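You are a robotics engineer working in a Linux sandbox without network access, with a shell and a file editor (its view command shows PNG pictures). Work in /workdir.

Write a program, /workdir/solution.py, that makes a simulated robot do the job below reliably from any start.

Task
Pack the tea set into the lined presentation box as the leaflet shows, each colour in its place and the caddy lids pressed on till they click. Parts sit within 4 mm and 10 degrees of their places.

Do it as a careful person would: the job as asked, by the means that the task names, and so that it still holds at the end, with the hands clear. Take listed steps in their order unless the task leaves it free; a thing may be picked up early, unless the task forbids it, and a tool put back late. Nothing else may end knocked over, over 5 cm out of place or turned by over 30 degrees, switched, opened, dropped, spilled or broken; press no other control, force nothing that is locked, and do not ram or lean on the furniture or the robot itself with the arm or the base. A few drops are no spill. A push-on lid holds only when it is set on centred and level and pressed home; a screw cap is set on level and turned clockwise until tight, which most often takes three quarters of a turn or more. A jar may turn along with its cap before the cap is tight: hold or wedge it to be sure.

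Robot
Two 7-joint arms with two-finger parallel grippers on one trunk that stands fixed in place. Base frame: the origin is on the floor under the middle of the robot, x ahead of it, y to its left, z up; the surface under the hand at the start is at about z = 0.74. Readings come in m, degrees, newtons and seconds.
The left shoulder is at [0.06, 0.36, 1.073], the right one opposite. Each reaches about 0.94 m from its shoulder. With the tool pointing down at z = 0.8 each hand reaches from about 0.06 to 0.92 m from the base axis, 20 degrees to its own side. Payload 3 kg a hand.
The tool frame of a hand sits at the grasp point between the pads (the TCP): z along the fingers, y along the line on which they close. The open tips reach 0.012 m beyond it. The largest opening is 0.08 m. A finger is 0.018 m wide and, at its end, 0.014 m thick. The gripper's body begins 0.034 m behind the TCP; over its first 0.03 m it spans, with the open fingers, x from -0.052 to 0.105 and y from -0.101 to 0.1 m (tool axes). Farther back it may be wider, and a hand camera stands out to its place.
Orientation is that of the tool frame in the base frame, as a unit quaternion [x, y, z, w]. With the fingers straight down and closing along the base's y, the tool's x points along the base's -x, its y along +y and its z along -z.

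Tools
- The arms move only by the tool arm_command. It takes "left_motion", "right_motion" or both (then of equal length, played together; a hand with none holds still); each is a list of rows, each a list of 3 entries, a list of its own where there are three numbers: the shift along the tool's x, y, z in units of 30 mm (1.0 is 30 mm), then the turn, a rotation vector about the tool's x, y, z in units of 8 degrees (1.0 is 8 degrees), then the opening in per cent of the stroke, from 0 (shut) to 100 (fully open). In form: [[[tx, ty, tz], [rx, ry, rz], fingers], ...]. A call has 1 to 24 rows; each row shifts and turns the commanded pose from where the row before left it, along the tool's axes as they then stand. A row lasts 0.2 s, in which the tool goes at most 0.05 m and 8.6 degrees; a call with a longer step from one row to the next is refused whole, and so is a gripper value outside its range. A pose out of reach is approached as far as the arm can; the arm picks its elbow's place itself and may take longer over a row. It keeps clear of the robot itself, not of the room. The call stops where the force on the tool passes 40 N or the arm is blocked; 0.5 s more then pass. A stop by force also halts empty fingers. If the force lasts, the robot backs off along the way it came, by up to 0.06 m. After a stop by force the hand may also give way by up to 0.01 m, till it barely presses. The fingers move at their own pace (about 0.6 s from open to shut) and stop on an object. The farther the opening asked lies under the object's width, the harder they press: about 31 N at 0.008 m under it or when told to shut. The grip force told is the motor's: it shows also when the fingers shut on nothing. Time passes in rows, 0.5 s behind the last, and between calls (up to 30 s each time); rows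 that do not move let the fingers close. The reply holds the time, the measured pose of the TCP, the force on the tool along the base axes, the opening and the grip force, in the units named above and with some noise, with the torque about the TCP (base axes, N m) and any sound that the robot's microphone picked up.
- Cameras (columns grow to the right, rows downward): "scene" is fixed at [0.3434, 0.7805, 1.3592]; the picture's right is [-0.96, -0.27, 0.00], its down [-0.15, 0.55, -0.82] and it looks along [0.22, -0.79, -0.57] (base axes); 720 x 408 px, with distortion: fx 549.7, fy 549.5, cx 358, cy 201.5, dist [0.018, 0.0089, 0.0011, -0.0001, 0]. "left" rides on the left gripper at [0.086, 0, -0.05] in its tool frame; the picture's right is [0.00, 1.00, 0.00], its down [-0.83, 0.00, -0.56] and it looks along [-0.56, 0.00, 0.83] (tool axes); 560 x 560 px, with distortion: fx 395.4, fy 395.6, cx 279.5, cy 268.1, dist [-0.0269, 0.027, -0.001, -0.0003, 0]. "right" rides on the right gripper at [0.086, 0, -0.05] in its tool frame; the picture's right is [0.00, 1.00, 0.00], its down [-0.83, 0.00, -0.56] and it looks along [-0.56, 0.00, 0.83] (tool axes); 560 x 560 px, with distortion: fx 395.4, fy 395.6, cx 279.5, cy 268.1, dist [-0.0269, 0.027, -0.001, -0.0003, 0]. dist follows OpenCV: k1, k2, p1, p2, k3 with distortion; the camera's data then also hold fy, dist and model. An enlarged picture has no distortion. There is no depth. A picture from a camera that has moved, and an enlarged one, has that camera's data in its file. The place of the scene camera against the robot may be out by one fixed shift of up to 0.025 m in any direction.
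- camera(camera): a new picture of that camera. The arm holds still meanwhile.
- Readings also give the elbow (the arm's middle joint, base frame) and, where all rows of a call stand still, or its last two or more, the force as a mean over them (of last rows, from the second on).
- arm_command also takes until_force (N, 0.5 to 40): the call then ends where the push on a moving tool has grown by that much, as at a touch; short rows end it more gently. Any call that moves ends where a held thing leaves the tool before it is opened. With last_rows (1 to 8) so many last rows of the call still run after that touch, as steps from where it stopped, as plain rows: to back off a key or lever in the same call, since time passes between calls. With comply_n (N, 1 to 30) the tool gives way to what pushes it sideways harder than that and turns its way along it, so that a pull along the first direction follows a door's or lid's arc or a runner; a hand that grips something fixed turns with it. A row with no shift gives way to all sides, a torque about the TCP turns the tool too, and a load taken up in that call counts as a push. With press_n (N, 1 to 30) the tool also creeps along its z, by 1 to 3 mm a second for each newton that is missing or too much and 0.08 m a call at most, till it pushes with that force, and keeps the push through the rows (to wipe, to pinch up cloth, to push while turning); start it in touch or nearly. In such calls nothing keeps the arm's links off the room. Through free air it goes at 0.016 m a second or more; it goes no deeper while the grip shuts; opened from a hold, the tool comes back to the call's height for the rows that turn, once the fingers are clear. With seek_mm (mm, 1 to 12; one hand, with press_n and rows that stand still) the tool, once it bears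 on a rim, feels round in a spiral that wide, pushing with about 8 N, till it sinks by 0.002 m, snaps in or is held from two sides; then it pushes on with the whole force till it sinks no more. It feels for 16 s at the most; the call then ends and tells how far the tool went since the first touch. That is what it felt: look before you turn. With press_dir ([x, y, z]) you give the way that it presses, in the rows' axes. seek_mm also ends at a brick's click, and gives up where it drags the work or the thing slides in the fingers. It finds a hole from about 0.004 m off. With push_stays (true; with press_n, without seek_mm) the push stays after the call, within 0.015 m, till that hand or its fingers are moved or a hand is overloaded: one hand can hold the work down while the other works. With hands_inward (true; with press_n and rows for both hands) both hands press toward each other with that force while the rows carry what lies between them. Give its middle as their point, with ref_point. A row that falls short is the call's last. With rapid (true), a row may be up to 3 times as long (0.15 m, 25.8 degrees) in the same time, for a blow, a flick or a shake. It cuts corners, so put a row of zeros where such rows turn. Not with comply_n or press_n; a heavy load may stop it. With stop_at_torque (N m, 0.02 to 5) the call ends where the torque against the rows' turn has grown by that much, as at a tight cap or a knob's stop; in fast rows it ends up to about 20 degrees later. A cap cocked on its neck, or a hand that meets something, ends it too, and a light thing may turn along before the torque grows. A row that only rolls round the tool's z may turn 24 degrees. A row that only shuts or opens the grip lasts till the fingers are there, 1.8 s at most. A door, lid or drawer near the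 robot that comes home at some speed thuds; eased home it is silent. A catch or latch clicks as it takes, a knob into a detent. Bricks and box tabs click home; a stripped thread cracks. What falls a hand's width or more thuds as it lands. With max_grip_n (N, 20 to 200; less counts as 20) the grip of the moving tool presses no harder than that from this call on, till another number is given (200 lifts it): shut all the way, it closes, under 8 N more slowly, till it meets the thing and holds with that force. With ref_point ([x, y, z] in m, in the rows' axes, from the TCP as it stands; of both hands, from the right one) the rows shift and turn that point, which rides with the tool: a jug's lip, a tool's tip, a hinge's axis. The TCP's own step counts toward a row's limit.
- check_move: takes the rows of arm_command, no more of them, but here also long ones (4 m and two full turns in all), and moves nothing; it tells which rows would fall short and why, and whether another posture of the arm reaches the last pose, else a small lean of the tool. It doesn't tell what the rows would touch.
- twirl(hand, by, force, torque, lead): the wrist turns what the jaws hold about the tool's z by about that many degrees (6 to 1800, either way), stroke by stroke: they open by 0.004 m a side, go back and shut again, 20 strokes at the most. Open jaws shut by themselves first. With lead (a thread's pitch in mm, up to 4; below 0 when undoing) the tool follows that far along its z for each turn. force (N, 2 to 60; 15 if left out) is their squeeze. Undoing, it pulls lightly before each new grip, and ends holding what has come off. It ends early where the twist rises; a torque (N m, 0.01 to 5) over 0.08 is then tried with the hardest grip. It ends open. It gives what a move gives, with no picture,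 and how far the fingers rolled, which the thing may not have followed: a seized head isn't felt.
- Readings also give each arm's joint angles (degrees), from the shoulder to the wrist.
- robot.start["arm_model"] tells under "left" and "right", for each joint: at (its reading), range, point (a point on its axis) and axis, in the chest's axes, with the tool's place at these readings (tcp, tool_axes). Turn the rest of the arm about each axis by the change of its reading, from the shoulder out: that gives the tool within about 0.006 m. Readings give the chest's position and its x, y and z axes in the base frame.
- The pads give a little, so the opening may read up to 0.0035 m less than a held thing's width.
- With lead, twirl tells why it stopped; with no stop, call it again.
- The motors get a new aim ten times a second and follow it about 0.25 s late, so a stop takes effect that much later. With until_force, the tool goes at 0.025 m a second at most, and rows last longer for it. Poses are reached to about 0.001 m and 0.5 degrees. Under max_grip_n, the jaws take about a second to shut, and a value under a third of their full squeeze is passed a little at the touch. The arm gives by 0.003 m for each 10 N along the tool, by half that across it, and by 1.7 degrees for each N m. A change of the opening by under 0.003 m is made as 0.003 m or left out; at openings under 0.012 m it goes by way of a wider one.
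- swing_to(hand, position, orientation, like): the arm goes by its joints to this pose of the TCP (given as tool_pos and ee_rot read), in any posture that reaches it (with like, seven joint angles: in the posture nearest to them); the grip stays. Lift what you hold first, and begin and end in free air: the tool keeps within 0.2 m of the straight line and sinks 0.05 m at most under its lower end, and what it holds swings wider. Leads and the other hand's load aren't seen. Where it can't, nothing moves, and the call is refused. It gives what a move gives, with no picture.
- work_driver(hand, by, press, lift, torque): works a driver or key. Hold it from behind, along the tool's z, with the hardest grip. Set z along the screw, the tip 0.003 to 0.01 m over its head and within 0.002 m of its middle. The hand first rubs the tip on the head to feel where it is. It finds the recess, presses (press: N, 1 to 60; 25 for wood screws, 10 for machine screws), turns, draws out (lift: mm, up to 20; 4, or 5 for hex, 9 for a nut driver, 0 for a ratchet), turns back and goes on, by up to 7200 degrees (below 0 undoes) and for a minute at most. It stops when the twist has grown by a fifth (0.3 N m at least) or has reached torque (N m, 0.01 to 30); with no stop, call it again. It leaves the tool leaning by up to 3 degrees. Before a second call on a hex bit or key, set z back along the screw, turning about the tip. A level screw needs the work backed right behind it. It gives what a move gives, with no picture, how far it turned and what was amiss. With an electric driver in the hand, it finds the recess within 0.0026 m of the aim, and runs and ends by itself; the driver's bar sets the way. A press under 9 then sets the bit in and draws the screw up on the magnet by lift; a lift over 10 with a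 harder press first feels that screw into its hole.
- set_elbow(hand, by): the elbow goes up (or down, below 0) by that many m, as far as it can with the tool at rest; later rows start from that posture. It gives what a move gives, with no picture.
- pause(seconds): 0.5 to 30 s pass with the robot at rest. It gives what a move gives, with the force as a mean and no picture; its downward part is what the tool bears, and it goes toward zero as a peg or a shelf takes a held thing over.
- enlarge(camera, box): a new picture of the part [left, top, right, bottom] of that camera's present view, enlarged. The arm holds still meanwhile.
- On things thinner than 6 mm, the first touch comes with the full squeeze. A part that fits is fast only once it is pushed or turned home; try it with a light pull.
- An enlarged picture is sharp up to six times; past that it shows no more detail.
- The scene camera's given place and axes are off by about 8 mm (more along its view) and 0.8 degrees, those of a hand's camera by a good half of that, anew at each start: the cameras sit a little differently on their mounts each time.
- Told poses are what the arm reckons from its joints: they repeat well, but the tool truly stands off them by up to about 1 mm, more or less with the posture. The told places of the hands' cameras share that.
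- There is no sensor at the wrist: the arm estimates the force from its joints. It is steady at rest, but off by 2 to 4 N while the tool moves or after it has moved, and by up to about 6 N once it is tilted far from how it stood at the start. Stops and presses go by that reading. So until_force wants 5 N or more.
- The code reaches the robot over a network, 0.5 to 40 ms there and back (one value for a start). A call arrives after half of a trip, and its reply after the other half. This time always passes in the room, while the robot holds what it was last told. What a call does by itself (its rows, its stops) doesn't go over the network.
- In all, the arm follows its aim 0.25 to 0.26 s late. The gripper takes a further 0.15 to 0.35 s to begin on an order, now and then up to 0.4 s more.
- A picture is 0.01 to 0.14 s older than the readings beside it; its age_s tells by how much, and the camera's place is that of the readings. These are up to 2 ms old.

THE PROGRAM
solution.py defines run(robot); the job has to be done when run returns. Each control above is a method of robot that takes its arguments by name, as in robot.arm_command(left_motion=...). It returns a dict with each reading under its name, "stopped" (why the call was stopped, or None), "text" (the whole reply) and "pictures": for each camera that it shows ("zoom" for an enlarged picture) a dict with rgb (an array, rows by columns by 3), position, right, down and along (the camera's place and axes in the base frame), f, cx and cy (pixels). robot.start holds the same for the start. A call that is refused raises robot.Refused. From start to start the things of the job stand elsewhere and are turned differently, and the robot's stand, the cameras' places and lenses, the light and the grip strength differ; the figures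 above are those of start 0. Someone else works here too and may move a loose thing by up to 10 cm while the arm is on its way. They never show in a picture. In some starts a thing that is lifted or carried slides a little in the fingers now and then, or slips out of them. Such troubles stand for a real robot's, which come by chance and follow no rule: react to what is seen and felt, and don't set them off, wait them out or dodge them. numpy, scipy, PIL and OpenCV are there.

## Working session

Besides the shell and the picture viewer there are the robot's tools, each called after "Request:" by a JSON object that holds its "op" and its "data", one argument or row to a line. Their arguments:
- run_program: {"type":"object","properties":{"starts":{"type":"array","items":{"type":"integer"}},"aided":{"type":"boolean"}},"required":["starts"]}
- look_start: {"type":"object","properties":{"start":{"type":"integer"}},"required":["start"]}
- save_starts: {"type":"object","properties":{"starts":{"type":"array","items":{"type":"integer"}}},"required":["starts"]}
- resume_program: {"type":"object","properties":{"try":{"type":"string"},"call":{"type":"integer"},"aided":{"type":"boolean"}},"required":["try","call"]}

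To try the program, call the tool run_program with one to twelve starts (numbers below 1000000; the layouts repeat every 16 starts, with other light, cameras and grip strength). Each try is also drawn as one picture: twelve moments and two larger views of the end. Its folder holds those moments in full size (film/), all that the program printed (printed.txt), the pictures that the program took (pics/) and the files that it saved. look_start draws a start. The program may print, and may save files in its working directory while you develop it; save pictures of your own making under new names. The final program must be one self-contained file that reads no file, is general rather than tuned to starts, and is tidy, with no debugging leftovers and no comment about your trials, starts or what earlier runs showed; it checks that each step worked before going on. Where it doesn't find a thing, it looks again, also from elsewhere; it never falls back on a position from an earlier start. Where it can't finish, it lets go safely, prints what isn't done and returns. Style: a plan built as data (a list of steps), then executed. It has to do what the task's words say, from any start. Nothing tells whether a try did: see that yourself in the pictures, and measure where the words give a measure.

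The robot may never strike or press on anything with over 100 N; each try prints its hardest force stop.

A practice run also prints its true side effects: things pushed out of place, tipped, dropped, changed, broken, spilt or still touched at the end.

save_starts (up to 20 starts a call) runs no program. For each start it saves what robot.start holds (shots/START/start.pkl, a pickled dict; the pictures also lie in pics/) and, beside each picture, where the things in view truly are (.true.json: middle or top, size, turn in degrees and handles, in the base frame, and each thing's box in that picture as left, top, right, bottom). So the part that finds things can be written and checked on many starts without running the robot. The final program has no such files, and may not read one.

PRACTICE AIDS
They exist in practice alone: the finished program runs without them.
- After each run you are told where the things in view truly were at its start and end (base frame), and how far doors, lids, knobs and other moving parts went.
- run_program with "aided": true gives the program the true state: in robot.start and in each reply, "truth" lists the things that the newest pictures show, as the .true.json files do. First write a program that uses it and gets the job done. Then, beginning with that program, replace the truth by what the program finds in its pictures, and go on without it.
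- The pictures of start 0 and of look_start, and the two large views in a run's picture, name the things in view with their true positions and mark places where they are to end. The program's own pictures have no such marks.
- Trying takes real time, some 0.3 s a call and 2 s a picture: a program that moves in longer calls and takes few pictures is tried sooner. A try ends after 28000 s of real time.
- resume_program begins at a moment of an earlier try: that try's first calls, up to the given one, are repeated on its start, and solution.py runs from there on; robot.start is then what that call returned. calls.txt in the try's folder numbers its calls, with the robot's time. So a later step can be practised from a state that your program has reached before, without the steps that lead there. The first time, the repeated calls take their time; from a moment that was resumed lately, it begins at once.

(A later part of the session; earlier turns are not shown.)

```bash
cd /workdir && wc -l src/* && cat src/00_head.py src/10_shapes.py src/15_set.py
```

```text
   167 src/00_head.py
   202 src/10_shapes.py
   219 src/15_set.py
   290 src/20_vision.py
   383 src/30_scene.py
   136 src/35_strays.py
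   159 src/40_reach.py
   260 src/50_planner.py
   158 src/60_hand.py
   395 src/70_job.py
  2369 total
"""Packs the tea set into its lined presentation box, step by step as the leaflet shows."""

import contextlib
import copy
import functools
import itertools
from collections import namedtuple

import cv2
import numpy as np
from scipy.ndimage import gaussian_filter1d
from scipy.optimize import linear_sum_assignment
from scipy.spatial import cKDTree
from scipy.spatial.transform import Rotation

MM = 0.001
UP = np.array([0.0, 0.0, 1.0])
DOWN = np.diag([-1.0, 1.0, -1.0])       # the tool with its fingers down, closing along the base's y

# The gripper's body, its camera and the wrist, as boxes (lowest corner, highest corner) in the tool's frame
HAND_BOXES = np.array([
    [[-20, -101, -107], [20, 101, -34]], [[-32, -55, -107], [32, 55, -70]], [[-52, -17, -77], [-20, 17, -40]],
    [[73, -14, -80], [110, 14, -42]], [[20, -6, -100], [80, 6, -70]], [[-70, -70, -280], [70, 70, -107]]]) * MM


# ---------------------------------------------------------------------------
# Geometry: poses are 4 x 4 matrices, angles are in degrees
# ---------------------------------------------------------------------------

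def unit(vectors):
    return vectors / np.maximum(np.linalg.norm(vectors, axis=-1, keepdims=True), 1e-12)


def dot(a, b):
    return (a * b).sum(-1)


def wrap(angle):
    return (angle + 180) % 360 - 180


def frame(rotation, position):
    rotation, position = np.asarray(rotation, float), np.asarray(position, float)
    pose = np.zeros(np.broadcast_shapes(rotation.shape[:-2], position.shape[:-1]) + (4, 4))
    pose[..., :3, :3], pose[..., :3, 3], pose[..., 3, 3] = rotation, position, 1
    return pose


def turn_matrix(vectors):
    """Rotation matrices of rotation vectors that are given in degrees."""
    vectors = np.asarray(vectors, float)
    return Rotation.from_rotvec(np.radians(vectors.reshape(-1, 3))).as_matrix().reshape(vectors.shape + (3,))


def level(x, y, z, yaw=0.0):
    return frame(turn_matrix(np.multiply.outer(yaw, UP)), [x, y, z])


def inverse(pose):
    back = np.swapaxes(pose[..., :3, :3], -1, -2)
    return frame(back, -(back @ pose[..., :3, 3:])[..., 0])


def apply(pose, points):
    return points @ pose[:3, :3].T + pose[:3, 3]


def twisted(pose, twist, pivot):
    """The pose shifted by twist[:3] and turned about the pivot by twist[3:] (radians)."""
    turn = Rotation.from_rotvec(twist[3:]).as_matrix()
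    return frame(turn, pivot + twist[:3] - turn @ pivot) @ pose


def raised(pose, height, way=UP):
    return frame(np.eye(3), np.multiply.outer(height, way)) @ pose


def backed(tool, distance):
    """The tool drawn back along its fingers."""
    return tool @ level(0, 0, -distance)


def yaw_of(pose):
    return np.degrees(np.arctan2(pose[..., 1, 0], pose[..., 0, 0]))


def lean_of(pose):
    return np.degrees(np.arccos(np.clip(pose[..., 2, 2], -1, 1)))


def alike(poses, pose, distance, angle):
    change = inverse(pose) @ poses
    cosine = (np.trace(change[..., :3, :3], axis1=-2, axis2=-1) - 1) / 2
    return (np.linalg.norm(change[..., :3, 3], axis=-1) < distance) & (cosine > np.cos(np.radians(angle)))


def attitude(angles):
    """The tool's rotation for (yaw, pitch, roll); a positive pitch swings the fingers away from the camera."""
    yaw, pitch, roll = np.moveaxis(np.asarray(angles, float), -1, 0)
    return turn_matrix(np.multiply.outer(yaw, UP)) @ turn_matrix(np.stack([roll, -pitch, 0 * yaw], -1)) @ DOWN


def angles_of(rotation):
    """The inverse of attitude(), with the yaw between -180 and 180."""
    turn = rotation @ DOWN
    yaw = np.degrees(np.arctan2(turn[..., 1, 0] - turn[..., 0, 1], turn[..., 0, 0] + turn[..., 1, 1]))
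    swing = turn_matrix(np.multiply.outer(-yaw, UP)) @ turn
    swing = np.degrees(Rotation.from_matrix(swing.reshape(-1, 3, 3)).as_rotvec()).reshape(yaw.shape + (3,))
    return np.stack([yaw, -swing[..., 1], swing[..., 0]], -1)


def bounds(points):
    return np.array([points.min(0), points.max(0)])


def corners(box, margin=0.0):
    """The eight corners of a box that is given as (lowest corner, highest corner)."""
    return np.array(list(itertools.product(*zip(box[0] - margin, box[1] + margin))))


def finger_boxes(width):
    """Both fingers at this opening, as boxes in the tool's frame."""
    one = np.array([[[-9, 0, -8], [9, 14.5, 12]], [[-10, 1, -15], [10, 20, -8]], [[-11, 6, -34], [11, 27, -15]]]) * MM
    one[:, :, 1] += width / 2
    other = one.copy()
    other[:, :, 1] = -one[:, ::-1, 1]
    return np.vstack([one, other])


def gaps(points, tools, boxes, limit):
    """For each tool pose, the least gap between the points and boxes that ride with it, up to a limit."""
    def within(columns, low, high):
        return columns[:, ((columns > low[:, None]) & (columns < high[:, None])).all(0)]

    least = np.full(len(tools), limit)
    if not len(tools):
        return least
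    back, boxes = tools[:, :3, :3].transpose(0, 2, 1), np.asarray(boxes)
    halves, middles = (boxes[:, 1] - boxes[:, 0]) / 2, boxes.mean(1) @ back + tools[:, None, :3, 3]
    extents = (halves + limit) @ np.abs(back)
    lows, highs = (middles - extents).min(0), (middles + extents).max(0)
    nearby = within(np.ascontiguousarray(points.T), lows.min(0), highs.max(0))
    for k, half in enumerate(halves):
        near = within(nearby, lows[k], highs[k])
        for first in range(0, near.shape[1], 1000):
            local = back @ near[:, first:first + 1000] - back @ middles[:, k, :, None]
            least = np.minimum(least, (np.abs(local) - half[:, None]).max(1).min(1))
    return least


def box_gaps(boxes, poses, others):
    """For each pose, the least gap between boxes that stand still and others that ride with the pose."""
    def shadows(axes, boxes):
        return axes @ boxes.mean(1).T, np.abs(axes) @ (boxes[:, 1] - boxes[:, 0]).T / 2

    sides = poses[:, :3, :3].transpose(0, 2, 1)
    axes = unit(np.hstack([0 * sides + np.eye(3), sides, *(np.cross(sides, axis) for axis in np.eye(3))]))
    (middles, halves), (far_middles, far_halves) = shadows(axes, boxes), shadows(axes @ poses[:, :3, :3], others)
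    apart = np.abs(middles[..., None] - (far_middles + axes @ poses[:, :3, 3:])[:, :, None])
    return (apart - halves[..., None] - far_halves[:, :, None]).max(1).min((1, 2))


def crowding(gap):
    """The price of working with so small a gap."""
    return np.interp(gap / MM, [1.5, 2.5, 4, 7], [5, 2.2, 0.7, 0], left=np.inf)


# ---------------------------------------------------------------------------
# Shapes: outline(eye) gives the edges that a camera sees, plan those that are searched for from above,
# and skin the points that the hand has to keep off. A shape's origin is the middle of its foot.
# ---------------------------------------------------------------------------

def ring(radius, height, count, centre=(0, 0)):
    """Points and tangents round a level circle."""
    angle = np.arange(count) * 2 * np.pi / count
    cos, sin = np.cos(angle), np.sin(angle)
    return np.c_[centre[0] + radius * cos, centre[1] + radius * sin, np.full(count, height)], np.c_[-sin, cos, 0 * cos]


def loop(points):
    """Points and tangents round a closed curve."""
    return points, unit(np.roll(points, -1, 0) - np.roll(points, 1, 0))


def line(start, end, spacing):
    """Points and tangents along a straight edge, short of its ends."""
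    start, end = np.array(start, float), np.array(end, float)
    count = max(3, round(np.linalg.norm(end - start) / spacing))
    return start + np.outer((np.arange(count) + 1) / (count + 1), end - start), np.tile(unit(end - start), (count, 1))


def oblong(x, y, length, width, height, spacing):
    ends = [(x + i * length / 2, y + j * width / 2, height) for i, j in ((-1, -1), (1, -1), (1, 1), (-1, 1))]
    return joined(line(ends[k - 1], ends[k], spacing) for k in range(4))


def joined(curves):
    return tuple(np.vstack(column) for column in zip(*curves))


def sifted(curve, keep):
    return curve[0][keep], curve[1][keep]


def resampled(path, spacing):
    """A polyline's own points, and more between them so that no gap is wider than the spacing."""
    pieces = [np.linspace(a, b, int(np.linalg.norm(b - a) / spacing) + 1, endpoint=False)
              for a, b in zip(path, path[1:])]
    return np.vstack(pieces + [path[-1]])


def block_skin(low, high, spacing=4 * MM):
    """Points on the top and sides of a block."""
    axes = [np.linspace(a, b, int((b - a) / spacing) + 2) for a, b in zip(low, high)]
    grid = np.stack(np.meshgrid(*axes), -1).reshape(-1, 3)
    return grid[(grid[:, :2] == low[:2]).any(1) | (grid == high).any(1)]


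class Round:
    """A turned part, in mm: its outer profile as (radius, height), and as `mouth` a height and the radii that show
    there from above. It may have sharp circles (radius, height[, x]), rounded brims of which only the near side
    shows, tubes that stand out from it (x, height, radius), a beak that juts out from its top along x, and the radii
    of further rings on its sole."""

    def __init__(self, profile, mouth, circles=(), brims=(), tubes=(), beak=0.0, sole=()):
        self.profile = resampled(np.array(profile) * MM, 3 * MM)
        self.height, self.beak = self.profile[:, 1].max(), beak * MM
        self.hull = np.vstack([self.flared(ring(r, z, 72)[0]) for r, z in np.array(profile) * MM])
        self.circles = [ring(r * MM, z * MM, int(14 + 1.4 * r), (sum(x) * MM, 0)) for r, z, *x in circles]
        self.openings = np.array([circle for circle in circles if len(circle) == 2]).reshape(-1, 2) * MM
        self.brims = [loop(self.flared(ring(r * MM, z * MM, 60)[0])) for r, z in brims]
        self.tubes = [np.insert(resampled(np.array(tube) * MM, 2.5 * MM), 1, 0, axis=1) for tube in tubes]
        self.plan = joined(ring(r * MM, mouth[0] * MM, 60) for r in mouth[1:])
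        self.sole = joined(ring(r * MM, 0, int(14 + 1.4 * r)) for r in (profile[0][0], *sole))
        widest = np.maximum.accumulate(self.profile[::-1, 0])[::-1]
        skin = [self.flared(ring(r, z, int(r / (0.6 * MM)) + 1)[0]) for r, z in zip(widest, self.profile[:, 1])]
        skin += [tube[:, :3] + tube[:, 3:] * way for tube in self.tubes for way in np.vstack([np.eye(3), -np.eye(3)])]
        self.skin = np.vstack(skin + [ring(0.4 * widest[-1], self.height, 6)[0]])
        self.span = np.hypot(self.skin[:, 0], self.skin[:, 1]).max()

    def flared(self, points):
        bulge = np.exp(-(np.arctan2(points[:, 1], points[:, 0]) / 0.23) ** 2) * (points[:, 2] > self.height - 3 * MM)
        return points + self.beak * bulge[:, None] * unit(points * [1, 1, 0])

    def inside(self, points):
        """How far points lie within the outer profile."""
        radius = np.interp(points[..., 2], *self.profile.T[::-1], left=0, right=0)
        return radius - np.hypot(points[..., 0], points[..., 1])

    def outline(self, eye):
        curves = [self.silhouette(eye)] + [self.tube_sides(tube, eye) for tube in self.tubes]
        if eye[2] > self.height:
            curves += [sifted(circle, self.shows_through(circle[0], eye)) for circle in self.circles]
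            curves += [sifted(brim, dot(unit(brim[0] * [1, 1, 0]), unit(eye - brim[0])) > 0.05) for brim in self.brims]
        curve = joined(curves + [self.sole] * int(eye[2] < 0))
        for tube in self.tubes:
            rays, balls = unit(eye - curve[0])[:, None], tube[:, :3] - curve[0][:, None]
            covers = (np.linalg.norm(np.cross(balls, rays), axis=2) < 0.85 * tube[:, 3]) & (dot(balls, rays) > 3 * MM)
            curve = sifted(curve, ~covers.any(1))
        return curve

    def shows_through(self, points, eye):
        """Whether each point is seen through all the openings above it."""
        share = (self.openings[:, 1] - points[:, 2:]) / (eye[2] - points[:, 2:])
        passing = np.linalg.norm(points[:, None, :2] + share[..., None] * (eye - points)[:, None, :2], axis=2)
        return ((passing < self.openings[:, 0] - 0.5 * MM) | (share < 1e-6)).all(1)

    def silhouette(self, eye):
        ahead = unit(self.height / 2 * UP - eye)
        right = unit(np.cross(ahead, [0.1, 0.9, 0.4]))
        rays = self.hull - eye
        flat = rays @ np.c_[right, np.cross(ahead, right)] / (rays @ ahead)[:, None]
        rim = cv2.convexHull(flat.astype(np.float32), returnPoints=False)[:, 0]
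        rim = np.r_[rim, rim[0]]
        arc = np.r_[0, np.linalg.norm(np.diff(flat[rim], axis=0), axis=1).cumsum()]
        marks = (np.arange(72) + 0.5) * arc[-1] / 72
        after = np.searchsorted(arc, marks)
        start, end = self.hull[rim[after - 1]], self.hull[rim[after]]
        points = start + (end - start) * ((marks - arc[after - 1]) / (arc[after] - arc[after - 1]))[:, None]
        real = (np.abs(self.inside(points)) < 0.25 * MM) | (np.linalg.norm(end - start, axis=1) < 4 * MM)
        return sifted((points, unit(end - start)), real)

    def tube_sides(self, tube, eye):
        along = unit(np.gradient(tube[:, :3], axis=0))
        side = tube[:, 3:] * unit(np.cross(along, eye - tube[:, :3]))
        points, along = np.vstack([tube[:, :3] + side, tube[:, :3] - side]), np.vstack([along, along])
        sight = points[:, None] + unit(eye - points)[:, None] * np.arange(0, 80, 4)[:, None] * MM
        return sifted((points, along), (self.inside(sight) < 0).all(1))


class Angular:
    """A block (length, width, height) with rounded edges. It may have a channel (length, width, depth) in its top
    that is open toward x, or a disc of some radius inlaid in each of its faces across x. All in mm."""

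    def __init__(self, size, rounding=0.0, channel=(0, 0, 0), disc=0):
        half, self.rounding = np.array(size) * [0.5, 0.5, 1] * MM, rounding * MM
        low, high = half * [-1, -1, 0], half
        self.height, self.span, self.skin = high[2], np.hypot(*high[:2]), block_skin(low, high)
        self.hull, self.edges, self.inlays = corners((low, high)), [], []
        core, (length, width, depth) = corners((low, high), -self.rounding), np.array(channel) * MM
        for a, b in itertools.combinations(core, 2):
            if (a != b).sum() == 1 and not (length and (np.minimum(a, b) == core[-1])[::2].all()):
                faces = np.diag(np.where(a == core[-1], 1.0, -1.0))[a == b]
                self.edges.append((faces, *line(a, b, min(3 * MM, np.linalg.norm(b - a) / 12))))
        for face, inward in ((UP, [length, 0, 0]), (np.array([1, 0, 0]), depth * UP)) if length else ():
            ends = [high * [1, 0, 1] - np.multiply(k, inward) + [0, y, 0] for k, y in (
                (0, high[1]), (0, width / 2), (1, width / 2), (1, -width / 2), (0, -width / 2), (0, -high[1]))]
            self.inlays += [(face, *line(a, b, np.clip(np.abs(a - b).max() / 8, MM, 3 * MM)))
                            for a, b in zip(ends, ends[1:])]
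< truncated lines 322-366 >
... its lower edge and it leans back along x."""

    def __init__(self):
        foot, rise = np.array([0, 210, 5]) * MM, 300 * MM * turn_matrix([0, 28, 0])[:, 2]
        ends = [foot * [1, -1, 1], foot, foot + rise, foot * [1, -1, 1] + rise]
        self.height, self.span = ends[2][2], 0.3
        self.edges = joined(line(ends[k - 1], ends[k], 12 * MM) for k in range(4))
        self.plan = line(ends[0], ends[1], 3 * MM)
        face = np.linspace(np.linspace(ends[0], ends[1], 61), np.linspace(ends[3], ends[2], 61), 61).reshape(-1, 3)
        sides = [face[np.abs(face[:, 1]) == 210 * MM] * [1, 1, share] for share in np.linspace(0.03, 0.95, 14)]
        self.skin = np.vstack([face, *sides])

    def outline(self, eye):
        return self.edges


# ---------------------------------------------------------------------------
# The tea set: what each part looks like, where it may be held, and where it belongs
# ---------------------------------------------------------------------------

# shape:  its geometry;  paint: points that show its colour
# marks:  (points, weights for red, green and blue) that answer most when the part's turn is guessed right
# grasps: the ways to hold it, cheapest first;  clasps(): the ways for when it has fallen
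# turns:  the turns at which it looks the same, or None if it is round;  spins: its poses with another side up alike
Kind = namedtuple("Kind", "shape paint marks grasps clasps turns spins", defaults=(None, (), (), (), (0,), ()))

# tools: tool poses in the part's frame, each with its price;  holds: the part's pose in the tool's frame once gripped
# plays: how much wider than the part the fingers may open;  rough grasps only serve to fetch a part nearer
Grasps = namedtuple("Grasps", "prices tools holds width plays rough")

PITCHES = (0, 7, -7, 14, -14, 21, -21, -27, -33, -38)
CONTACTS = [(0, 2, 0), (0, 6, 0.4), (0, 10.3, 1.5), (5.5, 9.5, 3), (-5.5, 9.5, 3)]
WIDEST = 80


def pinches(width, plays, lows, yaws, spots=(0,), rolls=(0,), price=0.0, pitches=PITCHES, short=0, aside=0, skew=0):
    """Grasps across a width at spots along the part's x, with the pads reaching down to each (height, price).

    The tool may stop short of the spot. It may also stand aside or close at a skew; the pads then push the part home.
    """
    x, yaw, roll = np.array(list(itertools.product(spots, yaws, rolls)), float).T
    plays = np.unique(np.minimum(np.array(plays) + 2 * abs(aside) + abs(skew), WIDEST - width))[::-1]
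    price = price + np.abs(x) / 30 + np.abs(roll) / 8 + abs(aside) / 6 + abs(skew) / 10

    def tools(low, pitch, heading, aside):
        rotation = attitude(np.c_[heading, np.full(len(x), pitch), roll])
        height = low + np.abs(rotation[:, 2]) @ [9, -width / 2, 12]
        return frame(rotation, (np.c_[x, 0 * x, height] + level(0, 0, 0, heading)[:, :3, :2] @ [short, aside]) * MM)

    return [Grasps(price + low_price + abs(pitch) / 12, tools(low, pitch, yaw + skew, aside),
                   inverse(tools(low, pitch, yaw, 0)), width * MM, plays * MM, bool(short or any(rolls)))
            for (low, low_price), pitch in itertools.product(lows, pitches)]


def stretches(width, plays, lows, yaws, short=11, asides=(0, 12, -12), skews=(0,), **more):
    """Grasps with the very tips of the fingers and the hand laid far over, for parts at the end of the arm's reach."""
    return [grasps for aside, skew in itertools.product(asides, skews) for grasps in pinches(
        width, plays, [(low, k) for k, low in enumerate(lows)], yaws, price=3, pitches=(-27, -32, -36, -40, -45),
        short=short, aside=aside, skew=skew, **more)]


def off_axis(angle):
    """The tool's yaws at which the fingers close at least this far from a handle or spout."""
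    return ANY_YAW[np.abs(ANY_YAW % 180 - 90) >= angle]


def wall_pinches(radius, height):
    """Grasps of a vessel's wall, with one finger inside it; as they shut, the fingers draw it toward the hand."""
    yaw, side = np.array(list(itertools.product(ANY_YAW, (1, -1)))).T

    def tools(pitch, roll, reach):
        rotation = attitude(np.c_[yaw, np.full(len(yaw), pitch), roll * side])
        inner_pad = rotation[..., 1] * reach * side[:, None] + 7 * rotation[..., 2]
        return frame(rotation, ((height - 4.5) * UP - inner_pad) * MM)

    return [Grasps(np.full(len(yaw), 6 + abs(pitch) / 12 + roll / 8), tools(pitch, roll, opening / 2 + 9),
                   inverse(tools(pitch, 0, radius)), 5 * MM, np.array([opening - 5]) * MM, True)
            for pitch in (0, -14, -21, -24, -27, -33) for roll, opening in ((0, WIDEST), (6, WIDEST), (12, 48))]


def about_middle(shape, vectors):
    turns, middle = turn_matrix(vectors), shape.height / 2 * UP
    return frame(turns, middle - turns @ middle)


def right_way_up(poses, spins, up):
    """Of the poses that look just like each of these, the one whose top points most nearly this way."""
    options = poses[:, None] @ spins
    return options[np.arange(len(poses)), (options[..., :3, 2] @ up).argmax(1)]


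def clasps(shape, spins, width, heights, turns=None, spots=(0,), contacts=CONTACTS):
    """Grasps across a width from every side: the tool closes along the part's y, with a contact (x, z, price) of its
    pads on a spot of the part's x at one of the heights, and is then turned about the part's middle."""
    plays = np.minimum([20, 12, 6], WIDEST - width)
    turns = about_middle(shape, np.outer(ALL_ROUND, UP) if turns is None else turns)[:, None]
    for height, pitch, (x, z, price) in itertools.product(heights, range(0, 360, 15), contacts):
        tools = frame(attitude([0, pitch, 0]), np.array([(spot, 0, height) for spot in spots]) * MM)
        tools = (turns @ tools @ level(-x * MM, 0, -z * MM)).reshape(-1, 4, 4)
        room = np.min([gaps(shape.skin, tools, finger_boxes((width + play) * MM), 7 * MM) for play in plays[:2]], 0)
        yield Grasps(price + crowding(room + MM), tools, right_way_up(inverse(tools), spins, -UP), width * MM,
                     plays * MM, False)


def clear_of(shape, grasps):
    """The grasps, priced by how near the hand comes to the part itself."""
    prices = grasps.prices + crowding(gaps(shape.skin, inverse(grasps.holds), HAND_BOXES, 7 * MM))
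    if grasps.rough:
        prices += crowding(gaps(shape.skin, grasps.tools, finger_boxes(grasps.width + grasps.plays[-1]), 4 * MM))
    keep = np.isfinite(prices)
    return grasps._replace(prices=prices[keep], tools=grasps.tools[keep], holds=grasps.holds[keep])


def kind(shape, paint, grasps, fallen, marks=(), turns=None, inside=(), spins=((0, 0, 0),)):
    """A kind of part; `inside` lists the grasps that put a finger into it."""
    def ranked(options):
        return sorted((option for option in options if len(option.prices)), key=lambda option: option.prices.min())

    spins = about_middle(shape, spins)
    return Kind(shape, np.vstack([curve[0] for curve in paint]) * MM,
                [(np.array(points, float) * MM, np.array(weights, float)) for points, weights in marks],
                ranked([*(clear_of(shape, option) for option in grasps), *inside]),
                functools.cache(lambda: ranked(clear_of(shape, option) for way in fallen
                                               for option in clasps(shape, spins, *way))), turns, spins)


ALL_ROUND = np.arange(0, 360, 10)
ANY_YAW = np.arange(0, 360, 4)
QUARTERS = np.outer((0, 90, 180, 270), (1, 0, 0))
VENT_IN_VIEW = np.arange(50, 320, 10)
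CELADON = (-1, 0.3, 0.7)

BOX = Kind(Case())
LEAFLET = Kind(Board())
RACK = Kind(Angular((104, 70, 16)))
CUP = kind(Round([(13, 0), (13.3, 2.5), (18.5, 5.5), (21.4, 11), (22.4, 17), (22.8, 23), (23.8, 24.7), (24.2, 25.8),
                  (23.6, 27.2), (22.3, 27.7)], mouth=(26, 24, 20.2), brims=[(20.2, 26), (24.1, 25.7)], sole=[10.1]),
           [ring(22, 27.3, 16), ring(18, 20, 16)],
           pinches(48, (18, 10, 5), [(16, 0), (18, 0.4), (20.5, 1.5)], ALL_ROUND)
           + stretches(48, (18, 10), (13,), ANY_YAW), [(46.5, (15, 20))], inside=wall_pinches(21.5, 27.7))
CADDY = kind(Round([(22.3, 0), (23, 0.7), (23, 49.6), (22.6, 50)], mouth=(50, 23, 20.3), circles=[(20.3, 50)]),
             [ring(21.6, 50, 24)],
             pinches(46, (18, 10, 5), [(30, 0), (37, 1)], ALL_ROUND) + stretches(46, (18, 10), (29,), ANY_YAW),
             [(46, (10, 25, 40))], inside=wall_pinches(21, 50))
CADDY_LID = kind(Round([(19, 0), (19, 5.9), (23.1, 6), (23.1, 15.6), (22.7, 16.6), (21.7, 17), (0, 17.1)],
                       mouth=(15, 23.1)),
                 [ring(14, 17, 16)],
                 pinches(46.2, (18, 10, 5), [(8.5, 0)], ALL_ROUND) + stretches(46.2, (18, 10), (4,), ANY_YAW, short=9),
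                 [(46.2, (9, 12))])
LID_PUSHES = pinches(0, (12,), [(17, 0)], ALL_ROUND)
PITCHER = kind(Round([(21, 0), (24.4, 3), (25.7, 8), (26.2, 15), (25.8, 22), (25, 30), (24.3, 38), (24.4, 44),
                      (25.1, 47), (25.1, 47.7)], mouth=(48, 25, 22.1), brims=[(22.1, 47.7), (25.1, 47.4)], beak=3.3),
               [ring(23.5, 48, 24)],
               pinches(50, (18, 10, 6), [(27.5, 0), (33, 0.5), (39, 1.5)], off_axis(28))
               + stretches(50, (22,), (22,), ANY_YAW, asides=(0, 10, -10)), [(51.5, (14, 28))],
               marks=[([(27, y, 47.7) for y in (-1.5, 0, 1.5)], CELADON),
                      ([(23.5, y, 47.7) for y in (-1, 1)], (0, 0, -0.5))], turns=(0,), inside=wall_pinches(23, 47.7))
STRAINER = kind(Round([(12.5, 0), (20, 12.6), (29, 12.7), (29, 20)], mouth=(19, 29, 27, 17.7),
                      circles=[(26.9, 20), (17.9, 14.5), (11.5, 3.3)], brims=[(29, 20)]),
                [ring(21, 14.5, 16), ring(28, 20, 16)],
                pinches(58, (16, 10, 5), [(5, 0), (9, 0.3), (12.5, 1)], ALL_ROUND)
                + stretches(58, (16, 10), (5,), ANY_YAW, asides=(0, 7, -7)), [(58, (14, 17))])
POT_LID = kind(Round([(13.6, 0), (13.6, 6), (17.3, 6.1), (17.7, 7.2), (16.2, 8.9), (10, 12), (3.2, 13.5), (3, 17),
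                      (4.5, 19.5), (5, 21.5), (4.5, 24.5), (2.5, 26.5), (0, 27)], mouth=(7.5, 17.6),
                     circles=[(1.7, 12, 8.7)], brims=[(17.6, 7.5)], tubes=[[(0, 18, 3.5), (0, 22, 5)]]),
               [ring(13, 11, 16)], pinches(10.5, (16, 8), [(15.5, 0), (17.5, 1)], VENT_IN_VIEW)
               + pinches(10.5, (16, 8), [(15.5, 0), (17.5, 1)], np.setdiff1d(ALL_ROUND, VENT_IN_VIEW), price=1.5)
               + stretches(10.5, (16, 8), (15,), ANY_YAW, short=5), [(35, (7,)), (10.5, (22,))],
               marks=[(ring(0.7, 12, 5, (8.7, 0))[0], (0, -0.5, -0.5))], turns=(0,))
HANDLE = [(-27, 39.3, 5.8), (-32, 41.6, 5.4), (-38, 42.3, 5), (-43.4, 39.8, 4.5), (-46.4, 34.4, 4.1), (-46.8, 28.5, 3.8),
          (-45.3, 23.2, 3.9), (-41.9, 19, 4.2), (-37.4, 15.7, 4.4), (-30, 13.5, 4.8)]
SPOUT = [(28.5, 26, 10), (30.3, 38, 7.8), (33.8, 46.5, 4.4)]
TEAPOT = kind(Round([(20, 0), (21, 2.5), (27, 7), (30, 13), (31.5, 19), (31.8, 25), (31, 31), (28.9, 37), (25.7, 42),
                     (21.5, 45.5), (19.3, 47.9), (18.6, 48.7)], mouth=(47, 19.5, 15),
                    circles=[(15.1, 46.7), (18.2, 48.7)], tubes=[HANDLE, SPOUT]),
              [ring(24, 43, 16)],
              pinches(63.2, (16, 10, 5), [(16.5, 0), (19.5, 0.7)], off_axis(28))
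              + stretches(63.2, (18,), (14, 20), off_axis(22), asides=(0, 2, -2), rolls=range(-10, 11, 5)),
              [(63.2, (20, 26), np.outer(ANY_YAW, UP))],
              marks=[([(x, 0, z) for x, z, _ in HANDLE[2:8]], CELADON)], turns=(0,))
COASTER = kind(Angular((7, 54, 54), rounding=1.8, disc=20), [line((0, -26, 54), (0, 26, 54), 3)],
               pinches(7, (10, 3.6), [(40, 0), (45, 1)], (90, 270))
               + pinches(54, (16, 8), [(38, 0)], (0, 180), price=4),
               [(54, (17, 27, 37), QUARTERS), (7, (27,), [(0, 0, 90), (0, 0, 270)], (-14, 0, 14),
                                               [(0, 18, 0), (0, 23, 0.3), (0, 29, 1)])],
               turns=(0, 180), spins=QUARTERS)
SCOOP = kind(Angular((114, 15.7, 19.8), rounding=0.45, channel=(102, 10.3, 16.5)),
             [line((-55, y, 19.5), (55, y, 19.5), 5) for y in (-6.5, 6.5)],
             pinches(16, (14, 6), [(11, 0), (14, 1), (15.6, 3)], (0, 180), range(-48, 49, 16))
             + pinches(16, (22, 12), [(8, 0), (11, 0.3), (14, 1)], (0, 180), range(-51, 52, 17), range(-20, 21, 4), 1.5)
             + stretches(16, (20,), (4, 10.5), (0, 180), 9, (0,), range(-40, 41, 20), spots=range(-36, 37, 12),
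                         rolls=range(-12, 13, 6)),
             [(width, (9.75,), QUARTERS[k::2], range(-45, 46, 15)) for k, width in enumerate((16, 19.5))],
             marks=[([(x, 0, 19.5) for x in (-55, -52, -49, -47)], (1, 0, -0.5))], turns=(0,),
             inside=pinches(12, (14,), [(15.7, 0)], (90, 270), (-51,), price=3, pitches=(-30, -35, -40, -45), short=1.3))

# Colours as tint() gives them.
GLAZE, BAMBOO = (0.0, -0.31, -0.41), (-0.13, 0.09, 0.19)
PARTS = {
    "pitcher": (PITCHER, GLAZE), "teapot": (TEAPOT, GLAZE), "strainer": (STRAINER, GLAZE), "pot lid": (POT_LID, GLAZE),
    "red caddy": (CADDY, (-0.48, 0.46, 0.07)), "green caddy": (CADDY, (-0.46, -0.35, -0.24)),
    "red lid": (CADDY_LID, (-0.5, 0.69, 0.13)), "green lid": (CADDY_LID, (-0.47, -0.51, -0.32)),
    "white cup": (CUP, (0.21, -0.12, -0.3)), "yellow cup": (CUP, (-0.09, 0.03, 0.36)),
    "pink cup": (CUP, (0.02, 0.16, -0.17)), "green cup": (CUP, (-0.27, -0.35, -0.23)),
    "blue cup": (CUP, (-0.43, -0.28, -0.71)), "black cup": (CUP, (-0.74, -0.08, -0.29)),
    "scoop": (SCOOP, BAMBOO), **{f"coaster {number}": (COASTER, BAMBOO) for number in (1, 2, 3, 4)},
}

# A part goes onto its base with its foot at seat = (x, y, z in mm, turn). It first can touch the base `entry` mm above
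# that, and may be let go `slack` mm above it. Steps of one stage may be taken in any order.
Step = namedtuple("Step", "stage part base seat entry slack click", defaults=(14, 0, False))

PLAN = [
    Step(1, "pitcher", "box", (62, 64, 10, -90)),
    Step(1, "teapot", "box", (-28, 64, 10, 0)),
    Step(2, "strainer", "pitcher", (0, 0, 35, 0), entry=12.7),
    Step(2, "pot lid", "teapot", (0, 0, 40.5, 0), entry=8.5),
    Step(3, "red caddy", "box", (-131, 64, 10, 0)),
    Step(3, "green caddy", "box", (131, 64, 10, 0)),
    Step(4, "red lid", "red caddy", (0, 0, 44, 0), entry=6, click=True),
    Step(4, "green lid", "green caddy", (0, 0, 44, 0), entry=6, click=True),
    Step(5, "green cup", "box", (-128, -74, 10, 0), slack=2),
    Step(5, "white cup", "box", (-128, -12, 10, 0), slack=2),
    Step(5, "yellow cup", "box", (-64, -12, 10, 0), slack=2),
    Step(5, "blue cup", "box", (-64, -74, 10, 0), slack=2),
    Step(5, "pink cup", "box", (0, -12, 10, 0), slack=2),
    Step(5, "black cup", "box", (0, -74, 10, 0), slack=2),
    Step(6, "scoop", "box", (98, -78, 10, 0), slack=4.5),
    Step(6, "coaster 1", "box", (62, -8, 10, 0)),
    Step(6, "coaster 2", "box", (87, -8, 10, 0)),
    Step(6, "coaster 3", "box", (112, -8, 10, 0)),
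    Step(6, "coaster 4", "box", (137, -8, 10, 0)),
]
```

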